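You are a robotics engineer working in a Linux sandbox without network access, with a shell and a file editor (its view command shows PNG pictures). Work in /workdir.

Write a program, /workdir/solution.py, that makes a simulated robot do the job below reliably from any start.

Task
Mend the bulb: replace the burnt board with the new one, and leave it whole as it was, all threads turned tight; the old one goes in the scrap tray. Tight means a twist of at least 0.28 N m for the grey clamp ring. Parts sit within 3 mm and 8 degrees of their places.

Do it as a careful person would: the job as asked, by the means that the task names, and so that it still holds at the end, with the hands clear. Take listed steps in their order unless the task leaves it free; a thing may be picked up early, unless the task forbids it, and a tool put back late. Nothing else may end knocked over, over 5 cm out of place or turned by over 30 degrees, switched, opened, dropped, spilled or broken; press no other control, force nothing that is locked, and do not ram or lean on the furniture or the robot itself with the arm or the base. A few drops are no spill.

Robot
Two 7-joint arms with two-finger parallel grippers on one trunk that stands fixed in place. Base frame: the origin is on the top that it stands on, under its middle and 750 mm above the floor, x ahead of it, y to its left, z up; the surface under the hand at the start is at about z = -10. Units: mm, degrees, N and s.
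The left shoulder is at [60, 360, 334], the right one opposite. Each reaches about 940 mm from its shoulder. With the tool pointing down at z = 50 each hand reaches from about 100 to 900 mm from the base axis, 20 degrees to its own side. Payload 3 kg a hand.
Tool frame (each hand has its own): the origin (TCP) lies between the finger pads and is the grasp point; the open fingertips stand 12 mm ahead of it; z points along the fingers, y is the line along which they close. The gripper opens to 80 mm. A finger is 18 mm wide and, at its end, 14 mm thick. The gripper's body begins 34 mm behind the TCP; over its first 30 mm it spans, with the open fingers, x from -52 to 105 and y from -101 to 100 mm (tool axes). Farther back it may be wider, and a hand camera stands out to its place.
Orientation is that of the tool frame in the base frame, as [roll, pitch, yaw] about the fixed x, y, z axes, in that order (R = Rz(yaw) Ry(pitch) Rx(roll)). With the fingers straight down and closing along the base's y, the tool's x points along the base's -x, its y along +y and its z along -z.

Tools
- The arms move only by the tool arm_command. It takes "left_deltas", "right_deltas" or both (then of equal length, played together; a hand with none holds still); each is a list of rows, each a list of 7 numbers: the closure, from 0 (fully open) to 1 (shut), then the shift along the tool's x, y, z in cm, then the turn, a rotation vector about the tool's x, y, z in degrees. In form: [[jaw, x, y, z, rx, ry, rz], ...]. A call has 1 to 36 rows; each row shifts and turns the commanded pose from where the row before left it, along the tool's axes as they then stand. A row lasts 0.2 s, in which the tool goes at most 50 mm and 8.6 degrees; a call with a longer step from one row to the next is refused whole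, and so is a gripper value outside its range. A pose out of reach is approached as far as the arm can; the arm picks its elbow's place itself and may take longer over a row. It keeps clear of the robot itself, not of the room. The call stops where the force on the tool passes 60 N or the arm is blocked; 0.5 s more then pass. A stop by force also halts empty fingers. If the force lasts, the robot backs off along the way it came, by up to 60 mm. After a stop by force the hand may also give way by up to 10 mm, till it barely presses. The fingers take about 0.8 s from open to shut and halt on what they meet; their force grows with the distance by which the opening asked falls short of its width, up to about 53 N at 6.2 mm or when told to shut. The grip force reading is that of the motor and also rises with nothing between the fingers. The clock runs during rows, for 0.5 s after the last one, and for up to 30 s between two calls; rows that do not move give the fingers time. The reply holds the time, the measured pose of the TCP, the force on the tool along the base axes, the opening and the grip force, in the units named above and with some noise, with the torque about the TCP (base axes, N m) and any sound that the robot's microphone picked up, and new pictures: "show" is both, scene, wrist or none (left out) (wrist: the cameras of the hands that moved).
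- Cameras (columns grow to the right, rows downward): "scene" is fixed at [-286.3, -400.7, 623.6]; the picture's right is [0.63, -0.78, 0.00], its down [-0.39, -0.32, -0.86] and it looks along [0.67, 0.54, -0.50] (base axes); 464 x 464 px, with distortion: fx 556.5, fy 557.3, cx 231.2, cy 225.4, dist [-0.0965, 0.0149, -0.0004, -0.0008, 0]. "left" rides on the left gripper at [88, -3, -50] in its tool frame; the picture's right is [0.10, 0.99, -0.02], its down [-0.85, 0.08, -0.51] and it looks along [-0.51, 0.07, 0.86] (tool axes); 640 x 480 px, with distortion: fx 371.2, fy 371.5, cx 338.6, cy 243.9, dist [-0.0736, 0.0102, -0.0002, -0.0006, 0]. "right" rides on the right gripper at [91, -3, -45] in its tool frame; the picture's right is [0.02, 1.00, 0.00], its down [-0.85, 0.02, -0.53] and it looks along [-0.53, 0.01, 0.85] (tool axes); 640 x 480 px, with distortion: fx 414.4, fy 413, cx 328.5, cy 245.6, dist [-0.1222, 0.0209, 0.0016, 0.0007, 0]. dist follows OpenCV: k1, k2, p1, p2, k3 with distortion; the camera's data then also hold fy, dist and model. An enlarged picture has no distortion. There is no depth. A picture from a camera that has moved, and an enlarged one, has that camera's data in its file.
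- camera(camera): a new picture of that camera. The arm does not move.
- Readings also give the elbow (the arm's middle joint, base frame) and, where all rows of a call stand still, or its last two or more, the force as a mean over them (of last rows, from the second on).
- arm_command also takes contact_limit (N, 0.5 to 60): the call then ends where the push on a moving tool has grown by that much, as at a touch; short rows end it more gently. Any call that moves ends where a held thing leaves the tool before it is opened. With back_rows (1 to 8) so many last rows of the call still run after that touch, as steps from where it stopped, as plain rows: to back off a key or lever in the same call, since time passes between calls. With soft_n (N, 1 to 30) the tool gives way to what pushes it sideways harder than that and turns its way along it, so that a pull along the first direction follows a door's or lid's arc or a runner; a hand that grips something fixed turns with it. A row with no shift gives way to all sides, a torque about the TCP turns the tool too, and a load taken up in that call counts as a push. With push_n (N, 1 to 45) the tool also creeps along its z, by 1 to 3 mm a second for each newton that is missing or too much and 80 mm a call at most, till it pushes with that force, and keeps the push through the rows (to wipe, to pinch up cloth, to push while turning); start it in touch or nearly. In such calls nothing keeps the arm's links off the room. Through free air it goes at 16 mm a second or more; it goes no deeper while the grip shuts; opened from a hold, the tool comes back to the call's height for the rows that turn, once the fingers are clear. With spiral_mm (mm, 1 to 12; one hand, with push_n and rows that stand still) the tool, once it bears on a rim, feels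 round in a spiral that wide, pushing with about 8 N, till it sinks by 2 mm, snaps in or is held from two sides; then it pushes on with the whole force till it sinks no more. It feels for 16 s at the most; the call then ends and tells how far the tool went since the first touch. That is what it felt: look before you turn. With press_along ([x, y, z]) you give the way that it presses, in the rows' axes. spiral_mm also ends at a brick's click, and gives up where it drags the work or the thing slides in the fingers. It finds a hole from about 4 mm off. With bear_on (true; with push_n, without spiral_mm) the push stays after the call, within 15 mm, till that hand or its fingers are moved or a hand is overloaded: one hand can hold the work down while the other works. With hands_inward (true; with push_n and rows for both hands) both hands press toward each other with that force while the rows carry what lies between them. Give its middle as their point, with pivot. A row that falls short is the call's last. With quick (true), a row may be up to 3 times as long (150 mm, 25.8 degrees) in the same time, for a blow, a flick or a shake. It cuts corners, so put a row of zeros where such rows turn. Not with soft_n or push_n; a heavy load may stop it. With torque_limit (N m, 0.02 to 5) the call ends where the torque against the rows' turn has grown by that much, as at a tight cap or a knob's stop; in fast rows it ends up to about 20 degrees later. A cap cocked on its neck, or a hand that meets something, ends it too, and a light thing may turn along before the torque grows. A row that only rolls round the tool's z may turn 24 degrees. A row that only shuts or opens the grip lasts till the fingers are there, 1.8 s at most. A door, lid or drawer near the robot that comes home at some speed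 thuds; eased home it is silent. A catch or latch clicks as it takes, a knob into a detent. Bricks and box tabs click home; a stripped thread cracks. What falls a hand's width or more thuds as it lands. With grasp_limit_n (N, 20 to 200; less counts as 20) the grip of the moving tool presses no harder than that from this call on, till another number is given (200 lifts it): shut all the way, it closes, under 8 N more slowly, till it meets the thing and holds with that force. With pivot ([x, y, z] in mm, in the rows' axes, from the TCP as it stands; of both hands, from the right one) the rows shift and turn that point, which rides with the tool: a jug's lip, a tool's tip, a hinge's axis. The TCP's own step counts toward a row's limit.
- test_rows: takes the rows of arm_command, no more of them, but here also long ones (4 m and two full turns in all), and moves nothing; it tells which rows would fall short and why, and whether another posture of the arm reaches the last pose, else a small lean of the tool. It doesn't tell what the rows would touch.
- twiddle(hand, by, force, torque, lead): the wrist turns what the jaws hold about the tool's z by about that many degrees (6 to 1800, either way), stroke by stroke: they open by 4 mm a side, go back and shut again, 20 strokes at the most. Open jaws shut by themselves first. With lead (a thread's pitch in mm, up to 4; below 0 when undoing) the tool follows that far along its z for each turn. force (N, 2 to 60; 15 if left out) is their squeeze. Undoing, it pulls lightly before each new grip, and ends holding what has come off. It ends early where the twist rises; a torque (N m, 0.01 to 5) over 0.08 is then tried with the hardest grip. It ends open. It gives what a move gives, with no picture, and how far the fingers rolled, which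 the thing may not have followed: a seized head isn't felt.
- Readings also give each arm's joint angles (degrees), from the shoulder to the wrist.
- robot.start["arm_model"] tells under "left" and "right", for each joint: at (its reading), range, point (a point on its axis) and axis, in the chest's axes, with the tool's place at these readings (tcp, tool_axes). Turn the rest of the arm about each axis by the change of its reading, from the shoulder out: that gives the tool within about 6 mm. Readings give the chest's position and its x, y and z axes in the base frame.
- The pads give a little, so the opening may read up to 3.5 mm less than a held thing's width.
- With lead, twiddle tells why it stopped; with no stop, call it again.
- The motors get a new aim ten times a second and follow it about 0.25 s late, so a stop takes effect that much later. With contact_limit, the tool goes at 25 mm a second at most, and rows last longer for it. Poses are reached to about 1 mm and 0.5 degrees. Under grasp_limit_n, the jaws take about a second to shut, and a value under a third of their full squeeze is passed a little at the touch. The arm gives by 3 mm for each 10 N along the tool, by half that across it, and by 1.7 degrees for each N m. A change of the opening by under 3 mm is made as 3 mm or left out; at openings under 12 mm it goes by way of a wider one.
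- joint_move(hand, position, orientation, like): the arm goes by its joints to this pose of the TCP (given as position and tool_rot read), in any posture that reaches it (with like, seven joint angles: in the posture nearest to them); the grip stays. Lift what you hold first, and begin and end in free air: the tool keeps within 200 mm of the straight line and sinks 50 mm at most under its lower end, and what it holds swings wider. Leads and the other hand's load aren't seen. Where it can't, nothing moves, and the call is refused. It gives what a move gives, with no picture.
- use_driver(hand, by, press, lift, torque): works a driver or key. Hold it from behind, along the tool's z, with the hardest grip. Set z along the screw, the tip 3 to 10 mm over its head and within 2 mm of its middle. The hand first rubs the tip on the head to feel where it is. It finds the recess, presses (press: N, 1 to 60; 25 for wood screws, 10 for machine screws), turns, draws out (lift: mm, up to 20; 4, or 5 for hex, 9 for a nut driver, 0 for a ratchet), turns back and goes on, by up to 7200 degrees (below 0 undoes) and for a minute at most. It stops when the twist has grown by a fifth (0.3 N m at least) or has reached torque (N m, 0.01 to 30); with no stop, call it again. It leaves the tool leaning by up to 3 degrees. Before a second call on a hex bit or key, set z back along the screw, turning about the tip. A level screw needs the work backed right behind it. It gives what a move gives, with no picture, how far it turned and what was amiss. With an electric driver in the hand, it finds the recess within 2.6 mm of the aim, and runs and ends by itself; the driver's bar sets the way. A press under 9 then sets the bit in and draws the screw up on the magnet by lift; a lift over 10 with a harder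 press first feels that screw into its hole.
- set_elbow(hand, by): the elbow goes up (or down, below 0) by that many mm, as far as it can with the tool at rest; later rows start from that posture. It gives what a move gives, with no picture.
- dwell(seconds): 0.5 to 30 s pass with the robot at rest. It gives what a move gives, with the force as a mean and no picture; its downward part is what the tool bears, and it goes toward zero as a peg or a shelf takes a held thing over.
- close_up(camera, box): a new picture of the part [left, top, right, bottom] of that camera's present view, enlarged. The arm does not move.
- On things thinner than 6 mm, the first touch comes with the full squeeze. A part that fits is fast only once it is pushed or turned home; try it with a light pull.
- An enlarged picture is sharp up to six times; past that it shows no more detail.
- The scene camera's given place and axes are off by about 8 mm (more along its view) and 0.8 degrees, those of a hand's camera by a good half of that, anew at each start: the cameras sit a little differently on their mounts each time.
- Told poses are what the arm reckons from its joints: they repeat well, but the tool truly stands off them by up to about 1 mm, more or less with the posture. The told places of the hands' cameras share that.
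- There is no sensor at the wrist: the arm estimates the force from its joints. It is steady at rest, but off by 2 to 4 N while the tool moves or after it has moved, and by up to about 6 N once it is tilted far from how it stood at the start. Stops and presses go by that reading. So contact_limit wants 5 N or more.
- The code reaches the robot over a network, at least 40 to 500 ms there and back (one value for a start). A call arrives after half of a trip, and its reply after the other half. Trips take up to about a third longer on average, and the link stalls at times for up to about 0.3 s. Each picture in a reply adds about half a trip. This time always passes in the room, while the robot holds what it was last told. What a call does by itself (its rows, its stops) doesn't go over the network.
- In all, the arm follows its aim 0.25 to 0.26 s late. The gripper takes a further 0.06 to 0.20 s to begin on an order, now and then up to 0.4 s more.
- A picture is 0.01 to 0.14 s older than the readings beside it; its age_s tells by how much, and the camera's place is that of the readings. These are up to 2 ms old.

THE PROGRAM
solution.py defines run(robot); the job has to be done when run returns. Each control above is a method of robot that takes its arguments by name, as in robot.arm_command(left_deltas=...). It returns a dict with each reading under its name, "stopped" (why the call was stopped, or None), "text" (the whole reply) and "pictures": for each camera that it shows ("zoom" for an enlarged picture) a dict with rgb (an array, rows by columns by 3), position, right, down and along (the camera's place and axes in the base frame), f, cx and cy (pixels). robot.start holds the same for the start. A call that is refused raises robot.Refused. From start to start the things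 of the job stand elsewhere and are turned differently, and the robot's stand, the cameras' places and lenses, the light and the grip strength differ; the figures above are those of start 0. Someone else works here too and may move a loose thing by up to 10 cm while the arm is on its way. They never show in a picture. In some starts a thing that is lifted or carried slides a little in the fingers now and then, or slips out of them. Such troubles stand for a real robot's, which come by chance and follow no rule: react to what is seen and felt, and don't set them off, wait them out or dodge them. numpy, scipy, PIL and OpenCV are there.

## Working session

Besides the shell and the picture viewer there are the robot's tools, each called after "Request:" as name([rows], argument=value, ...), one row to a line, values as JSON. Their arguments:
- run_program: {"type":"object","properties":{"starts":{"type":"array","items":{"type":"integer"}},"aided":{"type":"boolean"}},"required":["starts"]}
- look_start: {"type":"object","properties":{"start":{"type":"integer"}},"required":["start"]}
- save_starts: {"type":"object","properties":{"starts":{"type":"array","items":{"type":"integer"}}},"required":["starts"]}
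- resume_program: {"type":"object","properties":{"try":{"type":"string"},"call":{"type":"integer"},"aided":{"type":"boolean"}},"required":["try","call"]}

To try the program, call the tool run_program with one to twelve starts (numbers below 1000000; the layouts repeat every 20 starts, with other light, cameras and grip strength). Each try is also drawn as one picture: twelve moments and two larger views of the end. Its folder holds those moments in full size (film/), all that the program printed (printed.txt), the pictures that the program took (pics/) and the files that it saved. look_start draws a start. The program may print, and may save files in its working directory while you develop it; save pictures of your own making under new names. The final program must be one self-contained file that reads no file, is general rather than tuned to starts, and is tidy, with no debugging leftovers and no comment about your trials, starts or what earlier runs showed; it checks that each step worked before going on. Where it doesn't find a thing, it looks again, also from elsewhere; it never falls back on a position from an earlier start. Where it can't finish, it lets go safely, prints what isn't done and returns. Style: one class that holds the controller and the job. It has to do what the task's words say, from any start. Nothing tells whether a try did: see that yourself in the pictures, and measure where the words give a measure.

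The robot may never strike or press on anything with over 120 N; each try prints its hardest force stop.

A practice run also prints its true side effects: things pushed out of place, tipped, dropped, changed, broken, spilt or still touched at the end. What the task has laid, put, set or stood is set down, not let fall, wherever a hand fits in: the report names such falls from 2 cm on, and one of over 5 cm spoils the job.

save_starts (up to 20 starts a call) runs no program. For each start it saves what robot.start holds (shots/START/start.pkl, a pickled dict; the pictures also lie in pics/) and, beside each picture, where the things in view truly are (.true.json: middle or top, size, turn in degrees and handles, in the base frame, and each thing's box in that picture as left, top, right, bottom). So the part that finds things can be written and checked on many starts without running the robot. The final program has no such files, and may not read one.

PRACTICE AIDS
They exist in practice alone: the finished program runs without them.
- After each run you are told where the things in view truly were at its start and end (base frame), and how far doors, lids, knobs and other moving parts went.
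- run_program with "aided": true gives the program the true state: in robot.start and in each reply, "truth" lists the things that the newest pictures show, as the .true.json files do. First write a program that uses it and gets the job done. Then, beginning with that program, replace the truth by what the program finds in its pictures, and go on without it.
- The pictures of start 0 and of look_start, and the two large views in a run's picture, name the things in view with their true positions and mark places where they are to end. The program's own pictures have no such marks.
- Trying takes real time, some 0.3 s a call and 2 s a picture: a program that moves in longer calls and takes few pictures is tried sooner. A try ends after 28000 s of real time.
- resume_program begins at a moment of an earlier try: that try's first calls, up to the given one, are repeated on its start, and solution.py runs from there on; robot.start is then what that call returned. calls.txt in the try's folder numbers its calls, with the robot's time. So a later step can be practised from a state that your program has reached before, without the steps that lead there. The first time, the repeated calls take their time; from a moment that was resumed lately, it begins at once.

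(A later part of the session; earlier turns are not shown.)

```bash
cd /workdir/dev && ls -la && cat mk.sh && cat p4_job.py
```

```text
total 340
drwxr-xr-x  2 agent agent  4096 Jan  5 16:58 .
drwxr-xr-x 11 agent agent  4096 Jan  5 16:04 ..
-rw-r--r--  1 agent agent 11846 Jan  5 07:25 a1.py
-rw-r--r--  1 agent agent  3839 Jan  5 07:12 base.py
-rw-r--r--  1 agent agent  2717 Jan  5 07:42 cal0.py
-rw-r--r--  1 agent agent  1552 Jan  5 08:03 col0.py
-rw-r--r--  1 agent agent  1372 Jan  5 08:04 col1.py
-rw-r--r--  1 agent agent  2701 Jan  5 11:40 e1.py
-rw-r--r--  1 agent agent  2774 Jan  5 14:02 e10.py
-rw-r--r--  1 agent agent   306 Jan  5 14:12 e11.py
-rw-r--r--  1 agent agent   567 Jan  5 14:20 e12.py
-rw-r--r--  1 agent agent  2857 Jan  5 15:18 e13.py
-rw-r--r--  1 agent agent  5283 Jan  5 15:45 e14.py
-rw-r--r--  1 agent agent  1376 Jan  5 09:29 e2.py
-rw-r--r--  1 agent agent  2551 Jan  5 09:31 e3.py
-rw-r--r--  1 agent agent 10062 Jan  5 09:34 e4.py
-rw-r--r--  1 agent agent  4960 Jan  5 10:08 e5.py
-rw-r--r--  1 agent agent  1433 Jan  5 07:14 e6.py
-rw-r--r--  1 agent agent   787 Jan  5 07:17 e7.py
-rw-r--r--  1 agent agent   662 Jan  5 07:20 e8.py
-rw-r--r--  1 agent agent  1372 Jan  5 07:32 e9.py
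-rw-r--r--  1 agent agent   620 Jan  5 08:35 ed.py
-rw-r--r--  1 agent agent   890 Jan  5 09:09 fk.py
-rwxr-xr-x  1 agent agent   289 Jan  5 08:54 lg.sh
-rw-r--r--  1 agent agent  2546 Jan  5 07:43 meas.py
-rwxr-xr-x  1 agent agent   171 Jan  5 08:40 mk.sh
-rw-r--r--  1 agent agent   585 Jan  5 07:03 mont.py
-rw-r--r--  1 agent agent   789 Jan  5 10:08 mv.py
-rw-r--r--  1 agent agent  3804 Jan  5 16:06 off.py
-rw-r--r--  1 agent agent  7793 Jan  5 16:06 p0_head.py
-rw-r--r--  1 agent agent 15414 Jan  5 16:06 p1_vision.py
-rw-r--r--  1 agent agent 14563 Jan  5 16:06 p2_find.py
-rw-r--r--  1 agent agent 16380 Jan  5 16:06 p3_move.py
-rw-r--r--  1 agent agent 28093 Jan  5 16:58 p4_job.py
-rw-r--r--  1 agent agent   417 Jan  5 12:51 pm.py
-rw-r--r--  1 agent agent  1487 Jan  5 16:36 probe.py
-rw-r--r--  1 agent agent  2191 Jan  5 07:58 s1.py
-rw-r--r--  1 agent agent  1017 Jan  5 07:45 seg0.py
-rw-r--r--  1 agent agent   717 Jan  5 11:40 t1.py
-rw-r--r--  1 agent agent   605 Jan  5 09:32 t10.py
-rw-r--r--  1 agent agent  1264 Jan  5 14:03 t11.py
-rw-r--r--  1 agent agent   565 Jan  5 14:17 t12.py
-rw-r--r--  1 agent agent  1700 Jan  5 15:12 t13.py
-rw-r--r--  1 agent agent  1446 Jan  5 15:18 t14.py
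-rw-r--r--  1 agent agent  1714 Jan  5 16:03 t15.py
-rw-r--r--  1 agent agent   227 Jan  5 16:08 t16.py
-rw-r--r--  1 agent agent  1695 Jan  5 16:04 t17.py
-rw-r--r--  1 agent agent   967 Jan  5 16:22 t18.py
-rw-r--r--  1 agent agent   839 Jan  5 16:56 t19.py
-rw-r--r--  1 agent agent  1609 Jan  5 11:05 t2.py
-rw-r--r--  1 agent agent   982 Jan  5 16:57 t20.py
-rw-r--r--  1 agent agent  1287 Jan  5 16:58 t21.py
-rw-r--r--  1 agent agent   820 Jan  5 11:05 t3.py
-rw-r--r--  1 agent agent   872 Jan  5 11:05 t4.py
-rw-r--r--  1 agent agent  1011 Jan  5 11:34 t5.py
-rw-r--r--  1 agent agent  1185 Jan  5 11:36 t6.py
-rw-r--r--  1 agent agent   414 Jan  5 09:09 t7.py
-rw-r--r--  1 agent agent   462 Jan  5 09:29 t8.py
-rw-r--r--  1 agent agent   737 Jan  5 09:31 t9.py
-rw-r--r--  1 agent agent   751 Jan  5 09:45 tw.py
-rw-r--r--  1 agent agent   739 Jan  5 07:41 util.py
-rw-r--r--  1 agent agent  6622 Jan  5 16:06 wrap.py
#!/bin/sh
cd /workdir/dev; cat p0_head.py p1_vision.py p2_find.py p3_move.py p4_job.py "$@" > ../solution.py; python3 -m py_compile ../solution.py && wc -l ../solution.py
    def search(self, part, views):
        """Takes a closer look at what in the views is most like a part; tells whether that is it."""
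        spots = self.sightings(part, views) + [self.bulb[:3, 3] + [0, 0, 20], self.tray[:3, 3] + [0, 0, 15]]
        guesses = sorted((self.recognise(part, views, spot) for spot in spots), key=lambda guess: -guess[1])
        for spot in [transform(place, part.middle) for place, likeness in guesses[:3] if likeness > 0.28]:
            with suppress(RuntimeError):
                place, likeness = self.recognise(part, self.look_around(spot, 165, 3), spot)
                if likeness > part.least_likeness:
                    part.place, part.last_seen = place, spot
                    return True
        return False

    def locate(self, part):
        """A part's place. If it is lost, it is looked for where it was last seen, then all over the bench."""
        near = np.r_[part.last_seen[:2], self.table + 30]
        if part.place is None and not (self.search(part, self.look_around(near, 270, 3))
                                       or self.search(part, self.sweep(SURVEY))):
            raise RuntimeError(f"the {part.name} is not to be seen")
        return part.place

    def confirm(self, part):
        """Looks whether a part is still in its place, and sets that more exactly."""
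        view = self.look_closely(transform(part.place, part.middle), 1.25 * part.radius + 14)
        place = None
        if part is self.new and slant(part.place) < 30:
            place = self.fit_leds(view, part.place, [8, 8, 2, 3, 3, 30])
        else:
            fits = [self.fit([view], part.tubes, part.place, [4, 4, 0.7, 1, 1, 1, 0], reach=reach)
                    for reach in (1.5, 4, 9)]
            fitted, _, support = max(fits, key=lambda fit: fit[2])
            if support > 0.65:
                place = fitted
        part.place, part.last_seen = place, part.place[:3, 3]
        return place is not None

    def inspect_held(self):
        """Measures how the held part sits in the fingers, as it may have slid."""
        part, tool = self.held, hand_frame(self.measured())
        guess = tool @ self.in_hand
        view = self.look_closely(transform(guess, part.middle * (part is self.dome)), part.radius + 10)
        if part is self.new and self.width() < part.radius:
            place = self.fit_leds(view, guess, [4, 2, 4, 1, 6, 30], tool[:3, :3])
        else:
            place = self.fit_held(view, self.width())
        if place is not None:
            self.in_hand = inv(tool) @ place
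        return place is not None

    def fit_held(self, view, width):
        """The held part's place from its outline; it may have sunk or swung between the pads. None if not seen."""
        part, tool, spread = self.held, view.tool, [3, 1, 3, 0.3, 3, 3, 0]
        if part is self.dome:
            # The dome gives in the grip, so its width in the picture says little about its distance.
            tool, spread = tool @ np.diag([1, min(width / part.grip_width, 1), 1, 1]), [0.1, 1, 3, 0.3, 1.5, 3, 0.003]
        grip = frame([0, 0, part.grip_height])
        tubes = part.tubes - np.multiply([0, 0, 1, 1, 0], part.grip_height)
        guesses = [tool @ frame([0, 0, sink], [0, swing, 0]) @ self.in_hand @ grip
                   for sink, swing in product((0, 4, 8), (0, -7, 7, -14, 14))]
        fits = [self.fit([view], tubes, guess, spread, view.tool[:3, :3], 2.5) for guess in guesses]
        place, _, support = max(fits, key=lambda fit: fit[2] + 0.06 * (fit is fits[0]))
        return view.tool @ inv(tool) @ place @ inv(grip) if support > 0.6 else None

    # ------------------------------------------------------------------ handling parts

    def off_axis(self, part):
        return norm(transform(self.locate(part), part.middle)[:2] - self.bulb[:2, 3])

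    def on_bulb(self, part, height, tolerance):
        """Whether a part stands level on the bulb's axis, its foot about a height over the flange."""
        return (self.off_axis(part) < max(tolerance, 2.2) and slant(part.place) < 3 + tolerance
                and abs(part.place[2, 3] - self.bulb[2, 3] - height * self.size) < tolerance)

    def grasps(self, part):
        """Hand poses that grip a part across its axis, what each costs, and the part's width there.

        The cost grows with the slant that the part would still have when set down again.
        Askew grips are a last resort, to get a part out of a corner.
        """
        upright = slant(part.place) < 40
        if upright:
            point, width = [0, 0, part.grip_height], part.grip_width
        else:
            point, width = part.middle * (part.grip_width > part.radius), 2 * part.radius
        axis, skin = part.place[:3, 2], transform(part.place, part.skin)
        yaws = YAWS if abs(axis[2]) > 0.985 else heading(axis) + np.arange(-360, 361, 30)
        poses = np.array([(*transform(part.place, point), yaw, tilt, 0) for yaw in yaws for tilt in range(-30, 61, 5)])
        back = -hand_frame(poses)[:, :3, 2]
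        poses[:, :3] += back * np.maximum(((skin - poses[0, :3]) @ back.T).max(0) - 30, 0)[:, None]
        poses[:, 2] = np.maximum(poses[:, 2], max(skin[:, 2].min(), self.table) + tip_drop(poses) + 3)
        leaning = np.degrees(np.arctan2(circle(1, 0, poses[:, 3]) @ axis, axis[2]))
        level = wrap(poses[:, 4] - leaning)
        costs = 1.5 * abs(level - np.clip(level, -30, 50)) + (0.6 if upright else 0.1) * abs(level)
        askew = abs(circle(1, 0, poses[:, 3] + 90) @ axis)
        return poses, costs + (askew > 0.18) * (200 + 20 * askew), width

    def pick_up(self, part, extra_cost=None):
        """Grips a part wherever it lies and lifts it."""
        for _ in range(4):
            before = transform(self.locate(part), part.middle)
            poses, costs, width = self.grasps(part)
            opening, lift = min(width + 22 - 2 * self.retries, 80), 20 + 0.5 * part.height
            if extra_cost is not None:
                costs += extra_cost(poses)
            if part.last_yaw is not None:
                costs += np.minimum(0.5 * abs(poses[:, 3] - part.last_yaw), 10)
            self.set_jaws(opening)
            pose = self.approach(poses, self.merits(poses, opening, part, lift) - costs, lift)
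            if self.confirm(part):
                shift = transform(part.place, part.middle) - before
                if norm(shift) < 6:
                    pose[:3] += shift
                    self.close_on(part, pose, width)
                    return self.lift_off(part)
        raise RuntimeError(f"the {part.name} does not stay where it was seen")

    def close_on(self, part, pose, width):
        """Lowers the open fingers around a part and shuts them."""
        self.drive(pose + (self.aim[2] - pose[2]) * UP)
        touched = self.feel_down(pose, 9, 5) and self.aim[2] > pose[2] + 3
        if not touched:
            self.set_jaws(0, 45 if part is self.dome and not self.retries else 200)
        if touched or not (0.8 * width - 1 if slant(part.place) < 40 else 8) < self.width() < width + 5:
            part.place = None
            raise RuntimeError(f"the fingers did not get hold of the {part.name}")

    def lift_off(self, part):
        """Draws the gripped part up off whatever it sits on."""
        self.in_hand = inv(hand_frame(self.measured())) @ part.place
        self.in_hand[1, 3] = 0
        self.held, self.held_width, part.place = part, self.width(), None
        self.drive(self.aim + 16 * UP, step=2)
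        self.drive(self.aim + 26 * UP, step=9)

    def placings(self, points, yaws, tilts):
        """Hand poses that set the held part down with its foot over these points."""
        poses = np.array([(*point, yaw, tilt, 0) for point, yaw, tilt in product(points, yaws, tilts)], float)
        parts = hand_frame(poses * [0, 0, 0, 1, 1, 1]) @ self.in_hand
        drop = -parts[:, 2, 3] - (parts[:, 2, :3] @ self.held.skin.T).min(1)
        poses[:, :3] += np.c_[-parts[:, :2, 3], np.maximum(drop, tip_drop(poses) + 2)]
        return poses

    def level_tilt(self):
        """The hand's tilt at which the held part is upright."""
        return np.degrees(np.arctan2(self.in_hand[0, 2], -self.in_hand[2, 2]))

    def lower(self, pose):
        """Lowers the held part until it rests on something; gives how far above the pose that is."""
        self.drive(pose + (self.aim[2] - pose[2]) * UP)
        self.feel_down(pose + 12 * UP, 9, 5)
        if not self.feel_down(pose - 10 * UP, 6, 1.5):
            raise RuntimeError(f"nothing takes the weight of the {self.held.name}")
        return self.aim[2] - pose[2]

    def release(self, floor):
        """Opens the fingers, leaving the part on a floor of that height, and draws them up clear of it."""
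        part, self.held = self.held, None
        part.place, part.last_yaw = hand_frame(self.measured()) @ self.in_hand, None
        if slant(part.place) < 50:
            # A slanted part rights itself: a board about the grip on its post, the others about their foot.
            pivot = transform(part.place, [0, 0, part.grip_height * (self.held_width < part.radius)])
            part.place, part.last_yaw = frame(pivot, [0, 0, heading(part.place[:3, 0])]), self.aim[3]
        part.place[2, 3] += floor - transform(part.place, part.skin)[:, 2].min()
        self.set_jaws(self.held_width + 20)
        self.drive(self.aim + (22 + 0.5 * part.height) * UP, step=12)

    def park(self):
        """Sets the held part down on a free spot of the table, as nearly upright as the hand can."""
        part = self.held
        spots = self.layer(0)[::4, ::4].reshape(-1, 3)
        aside = norm(spots[:, :2] - self.bulb[:2, 3], axis=1)
        spots = spots[(aside > 115) & (aside < 400) & (self.room(spots + [0, 0, 10]) > part.radius + 20)]
        if not len(spots):
            raise RuntimeError("there is no free spot on the table")
        level = self.level_tilt()
        tilts = [level] if -20 < level < 40 else np.clip(level, [-33, -30, -26, -22], [55, 50, 45, 40])
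        poses = self.placings(spots, YAWS[::3], tilts)
        merits = self.merits(poses, 80, part, 30) - self.parking_cost(poses) - 4 * abs(poses[:, 4] - level)
        if len(tilts) > 1:
            # A part that does not get upright at once will need another grip, from the other side.
            free = np.isfinite(merits)
            regrips = [poses[free] + half * YAW for half in (-180, 0, 180)]
            for regrip, sign in zip(regrips, (1, -1, 1)):
                regrip[:, 4] = np.where(sign * regrip[:, 4] > 0, 45, -25)
            merits[free] += np.max([self.merits(regrip, 80, part, 30) for regrip in regrips], 0).clip(-60)
        self.lower(self.approach(poses, merits, 30))
        self.release(self.table)
        self.confirm(part)

    def parking_cost(self, poses):
        """Low for spots in easy reach, near the bulb, in the open and away from the other parts."""
        spots = poses[:, :2]
        costs = (0.04 * norm(spots - self.bulb[:2, 3], axis=1)
                 + 0.15 * np.maximum(norm(spots - EASY_REACH, axis=1), 150)
                 - 0.15 * np.minimum(self.room(poses[:, :3] * [1, 1, 0] + [0, 0, 150]), 150))
        for place in (self.dome.place, self.ring.place, self.new.place, self.tray):
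            if place is not None:
                costs += 0.2 * np.maximum(135 - norm(spots - place[:2, 3], axis=1), 0)
        return costs

    def fetch(self, part, most_tilt, extra_cost=None):
        """Gets a part upright into the fingers, first standing it up elsewhere if need be."""
< truncated lines 268-296 >
... thread

    def feel_for_thread(self):
        """Feels round with the lightly held ring until it sinks no more, so that it is not let go on the rim."""
        self.set_jaws(0, 25)
        for _ in range(3):
            height = self.measured()[2]
            if self.drive(push_n=8, spiral_mm=4) and self.aim[2] > height - 1.2:
                return

    def reach_for_ring(self, undoing):
        """Puts the open fingers around the ring; gives the yaws at which a stroke begins and ends."""
        yaws = YAWS if undoing else YAWS[::-1]
        poses = np.array([(*self.bulb[:2, 3], self.ring.place[2, 3] + self.ring.grip_height, yaw, 0, 0) for yaw in yaws])
        merits = np.r_[self.merits(poses, 72, self.ring, 35), [-np.inf] * 12]
        spans = np.arange(3, 13)
        strokes = np.array([[merits[first:first + span + 1].min() + 2 * span for span in spans] for first in range(len(yaws))])
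        self.set_jaws(72)
        start = self.approach(poses, strokes.max(1), 35)
        if self.feel_down(start, 9, 5):
            raise RuntimeError("the fingers do not go around the ring")
        first = abs(yaws - start[3]).argmin()
        for span in spans[strokes[first].argmax()::-1]:
            if self.allowed([poses[first + span]]):
                return yaws[first], yaws[first + span]
        raise RuntimeError("there is no room to turn the ring")

    def turn_ring(self, angle, turn, press=0.0, pull=0.0, **limits):
        """Turns the gripped ring along its thread, pressing first or pulling last; a positive angle undoes it."""
        start = self.aim - press * UP
        end = start + angle * (YAW + UP * THREAD_PITCH / 360)
        return self.drive(start, end, end + pull * UP, turn=turn, **limits)

    def grip_ring(self, yaw, rise, force):
        """Takes a new grip on the ring, which stands by a rise above its home."""
        if self.opening < self.ring.grip_width:
            self.set_jaws(self.ring.grip_width + 14)
        axis = self.bulb[:3, 3] + [0, 0, self.ring.grip_height + rise]
        self.drive(np.r_[axis, self.aim[3], 0, 0], np.r_[axis, yaw, 0, 0], turn=22)
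        self.set_jaws(0, force)
        if abs(self.width() - self.ring.grip_width) > 5:
            self.ring.place = None
            raise RuntimeError("the fingers did not get hold of the ring")

    def unscrew_ring(self):
        """Turns the ring stroke by stroke until it follows a light pull, and lifts it off."""
        start, end = self.reach_for_ring(undoing=True)
        for turned in np.arange(0, 1800, end - start):
            self.grip_ring(start, min(turned / 360 * THREAD_PITCH, THREAD_LENGTH), 200)
            height = self.measured()[2]
            self.turn_ring(end - start, 20, pull=3.5)
            rise = self.measured()[2] - height
            if rise > 2.3:
                self.ring.place = frame([*self.measured()[:2], self.bulb[2, 3] + THREAD_LENGTH + rise])
                return self.lift_off(self.ring)
        raise RuntimeError("the ring does not come off")

    def tighten_ring(self, yaw):
        """Turns on in small steps with a firm grip, which slips once the ring is home.

        Gives the twist, in N m, that two of the readings bear out.
        """
        self.grip_ring(yaw, 0, 200 if self.retries else 48)
        twists = [self.read("moment")[2]]
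        while len(twists) < 13 and min(twists[-2:]) - twists[0] < 3.5 * TIGHT_TORQUE:
            self.turn_ring(-2.4, 3)
            twists.append(self.read("moment")[2])
        self.set_jaws(self.ring.grip_width + 14)
        return sorted(twists)[-2] - max(twists[0], self.read("moment")[2])

    def screw_ring_down(self):
        """Runs the ring down its thread with a light grip until it resists, then tightens it."""
        start, end = self.reach_for_ring(undoing=False)
        for turned in np.arange(0, 2000, start - end):
            self.grip_ring(start, 1, 25)
            resisted = self.turn_ring(end - start, 12, press=0.8, torque_limit=0.35)
            if (resisted or turned > 950) and all(self.tighten_ring(start) > 1.3 * TIGHT_TORQUE for _ in range(2)):
                self.set_jaws(80)
                return self.drive(self.aim + 33 * UP, step=12)
        raise RuntimeError("the ring does not get tight")

    # ------------------------------------------------------------------ the steps of the job

    def stow_left_arm(self):
        self.take_over("left")
        self.drive(REST)
        with suppress(self.robot.Refused):
            self.reply = self.robot.joint_move(hand="left", position=REST[:3].tolist(),
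                                               orientation=[180, 0, 180], like=REST_JOINTS)
        self.take_over("right")

    def survey(self):
        """Checks the camera, finds the things of the job and maps all else."""
        views = []
        for shift in (0, 30):
            views += self.sweep(SURVEY + [-shift, -shift, 2 * shift, 0, 0, 0])
            self.learn_colours(views)
            self.calibrate(views)
            if self.find_bulb(views) and self.find_tray(views):
                break
        else:
            raise RuntimeError("the bulb and the scrap tray are not both to be seen")
        self.find_leaflet(views)
        self.make_parts()
        self.carve(views)
        self.chart()
        near = self.look_around(self.bulb[:3, 3] + [0, 0, 20], 200, 3)
        self.calibrate(views + near)
        self.bulb, growth, _ = self.fit(near, np.multiply(HEAD, self.size), self.bulb, [2, 2, 2, 0, 0, 0, 0.02], reach=2)
        self.size *= growth
        self.make_parts()
        self.search(self.new, views + near)
        self.carve(near)
        self.chart()

    def make_parts(self):
        self.dome = self.make_part("dome", DOME, "milky", 0.68, grip_height=27, grip_width=57.7)
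        self.ring = self.make_part("clamp ring", RING, "grey", 0.48, grip_height=15.5, grip_width=50)
        self.old = self.make_part("burnt board", BOARD, "burnt", 0.56, grip_height=21.5, grip_width=11.5)
        self.new = self.make_part("new board", BOARD, "new", 0.66, grip_height=21.5, grip_width=11.5)
        self.parts = [self.dome, self.ring, self.old, self.new]
        self.dome.place = self.ring.place = self.bulb
        self.old.place = self.bulb @ frame([0, 0, SEAT_HEIGHT * self.size])

    def remove_dome(self):
        if self.off_axis(self.dome) < 100:
            self.pick_up(self.dome)
            self.park()

    def measure_ring(self):
        """Takes the bulb's axis from the ring, now that it is in sight."""
        views = self.look_around(self.bulb[:3, 3] + self.ring.middle, 150, 2, 42)
        place, _, support = self.fit(views, self.ring.tubes, self.bulb, [2, 2, 1, 0, 0, 0, 0.01], reach=2)
        if support < 0.65:
            raise RuntimeError("the clamp ring is not to be seen on the bulb")
        self.bulb = frame([*place[:2, 3], min(place[2, 3], self.bulb[2, 3] + 0.7)])
        self.ring.place, self.old.place = place, self.bulb @ frame([0, 0, SEAT_HEIGHT * self.size])

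    def remove_ring(self):
        if self.on_bulb(self.ring, 1.5, 4):
            self.unscrew_ring()
        elif self.off_axis(self.ring) < 100:
            self.pick_up(self.ring)
        if self.held is not None:
            self.park()

    def over_tray(self, point):
        """Whether the camera shows the tray's opening all around a board that is over this point."""
        view = self.look()
        around = circle(self.old.radius + 3, self.table + 22, np.arange(0, 360, 10)) + point * [1, 1, 0]
        visible, red, burnt = self.sample(view, around, self.masks(view)["red"], self.masks(view)["burnt"])
        return (red & visible).sum() > 8 and (red | burnt)[visible].mean() > 0.85

    def scrap_old_board(self):
        part = self.old
        inside = abs(transform(inv(self.tray), transform(self.locate(part), part.middle)))
        if (inside < [*self.tray_half - 12, 24]).all():
            return
        self.pick_up(part)
        for _ in range(3):
            play = np.maximum(self.tray_half - part.radius - 14, 0)
            spots = transform(self.tray, [(x * play[0], y * play[1], 4) for x, y in product((0, -1, 1), repeat=2)])
            level = np.clip(self.level_tilt(), -20, 40)
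            poses = self.placings(spots, YAWS, level + np.arange(-30, 31, 5))
            costs = (0.8 * abs(poses[:, 4] - level) + 0.1 * norm(poses[:, :2] - self.tray[:2, 3], axis=1)
                     + 0.03 * abs(poses[:, 3] - self.aim[3]))
            pose = self.approach(poses, self.merits(poses, self.held_width + 20, part, 50) - costs, 50)
            if self.over_tray((hand_frame(pose) @ self.in_hand)[:3, 3]):
                self.lower(pose)
                self.release(self.table + 4)
                if self.confirm(part) and self.over_tray(part.place[:3, 3]):
                    return
                break
            self.find_tray(self.look_around(self.tray[:3, 3], 320, 3))
        raise RuntimeError("the burnt board is not seen in the scrap tray")

    def measure_pins(self):
        views = self.look_around(self.bulb[:3, 3] + [0, 0, 8], 135, 3, 34)
        self.seat = self.find_pins(views)
        if self.seat is None:
            raise RuntimeError("the two pins are not to be seen")

    def seating_cost(self, grasps):
        """How awkward it would be to seat the new board after each of these grasps."""
        yaws = wrap(grasps[:, 3] + heading(self.seat[:3, 0]) - heading(self.new.place[:3, 0]), 180)
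        poses = grasps.copy()
        poses[:, :3], poses[:, 3] = self.seat[:3, 3] + [0, 0, self.new.grip_height], yaws
        return -np.max([self.merits(poses + half * YAW, 32) for half in (-180, 0, 180)], 0).clip(-30)

    def seatings(self):
        """The hand poses that put the held board's holes on the pins."""
        tilt = self.level_tilt()
        holes = (hand_frame([0, 0, 0, 0, tilt, 0]) @ self.in_hand)[:3, 0]
        yaw = wrap(heading(self.seat[:3, 0]) - heading(holes), 180)
        return self.placings([self.seat[:3, 3]], yaw + np.array([-180, 0, 180]), [tilt])

    def fit_new_board(self):
        part = self.new
        self.set_jaws(34)
        self.look_around(transform(self.locate(part), part.middle), 170, 1)
        self.confirm(part)
        if self.on_bulb(part, SEAT_HEIGHT, 2):
            return
        self.fetch(part, 23, self.seating_cost)
        poses = self.seatings()
        self.approach(poses, self.merits(poses, 32, part, 24) - 0.03 * abs(poses[:, 3] - self.aim[3]), 24)
        for offset in [(0, 0, 0)] * 2 + list(circle(1.2, 0, [0, 180, 90, 270])):
            if not self.inspect_held():
                break
            poses = self.seatings()
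            pose = poses[abs(poses[:, 3] - self.aim[3]).argmin()] + np.r_[offset, 0, 0, 0]
            if self.lower(pose) < 3.2:
                self.release(self.seat[2, 3])
                if self.confirm(part) and self.on_bulb(part, SEAT_HEIGHT, 2):
                    return
                break
            self.drive(pose + 20 * UP, step=6)
        raise RuntimeError("the new board does not sit on its pins")

    def fit_ring(self):
        if not self.on_bulb(self.ring, 2, 4):
            self.set_on_bulb(self.ring, THREAD_LENGTH)
        self.screw_ring_down()
        self.ring.place = self.bulb
        if not (self.confirm(self.ring) and self.on_bulb(self.ring, 0, 2)):
            self.remove_ring()
            raise RuntimeError("the ring got tight before it was home")

    def fit_dome(self):
        if not self.on_bulb(self.dome, 1, 3):
            self.set_on_bulb(self.dome, 1)
        if not self.snapped:
            self.press_dome()
        if not (self.snapped and self.confirm(self.dome) and self.on_bulb(self.dome, 0, 2.5)):
            self.remove_dome()
            raise RuntimeError("the dome did not snap home")

    def press_dome(self):
        """Presses on the middle of the dome with both fingertips until it snaps home."""
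        self.set_jaws(13)
        poses = np.array([(*self.bulb[:3, 3] + [0, 0, self.dome.height + 12], yaw, 0, 0) for yaw in YAWS])
        pose = self.approach(poses, self.merits(poses, 13, self.dome, 12) - 0.1 * abs(YAWS - self.aim[3]), 12)
        unloaded = self.read("contact_force")
        self.feel_down(pose - 3 * UP, 6, 2)
        for _ in range(16):
            force = self.read("contact_force") - unloaded
            if self.snapped or force[2] > 48:
                break
            self.drive(self.aim + [*0.1 * force[:2], -1.5, 0, 0, 0])
        self.drive(self.aim + 35 * UP, step=8)
        self.set_jaws(80)

    def withdraw(self):
        self.travel(SURVEY[2] * [1, 1, 1, 1, 0, 0])

    def let_go(self):
        """After a mishap: sets down what the hand holds, opens the fingers and draws them clear."""
        for action in (self.park, self.set_down_here, self.draw_clear):
            if (self.held is None) == (action == self.draw_clear):
                try:
                    action()
                except self.mishaps as trouble:
                    print(f"While letting go: {trouble}")

    def set_down_here(self):
        part = self.held
        self.feel_down(self.aim + (self.table - self.aim[2]) * UP)
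        self.release(transform(hand_frame(self.measured()) @ self.in_hand, part.skin)[:, 2].min())
        self.confirm(part)

    def draw_clear(self):
        self.set_jaws(self.width() + 16)
        self.drive(self.aim + np.clip(200 - self.aim[2], 0, 45) * UP, step=10)

    def attempt(self, step):
        """Does a step, starting it afresh after each mishap; tells whether it got done."""
        for self.retries in range(6):
            try:
                for part in self.parts:
                    self.locate(part)
                step()
                return True
            except self.mishaps as trouble:
                print(f"Mishap: {trouble}")
                self.let_go()
        return False

    def mend(self):
        steps = [(self.stow_left_arm, "take the left arm out of the way"),
                 (self.survey, "look over the bench"),
                 (self.chart, "find the new board"),
                 (self.remove_dome, "take the dome off"),
                 (self.measure_ring, "find the clamp ring"),
                 (self.remove_ring, "unscrew the clamp ring"),
                 (self.scrap_old_board, "put the burnt board in the scrap tray"),
                 (self.measure_pins, "find the pins"),
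                 (self.fit_new_board, "seat the new board"),
                 (self.fit_ring, "screw the clamp ring tight"),
                 (self.fit_dome, "snap the dome on"),
                 (self.withdraw, "take the hand away")]
        for number, (step, _) in enumerate(steps):
            if not self.attempt(step):
                print("Not done: " + "; ".join(words for _, words in steps[number:]))
                return
        print("The bulb is mended and the burnt board is in the scrap tray.")


def run(robot):
    BulbMender(robot).mend()
```

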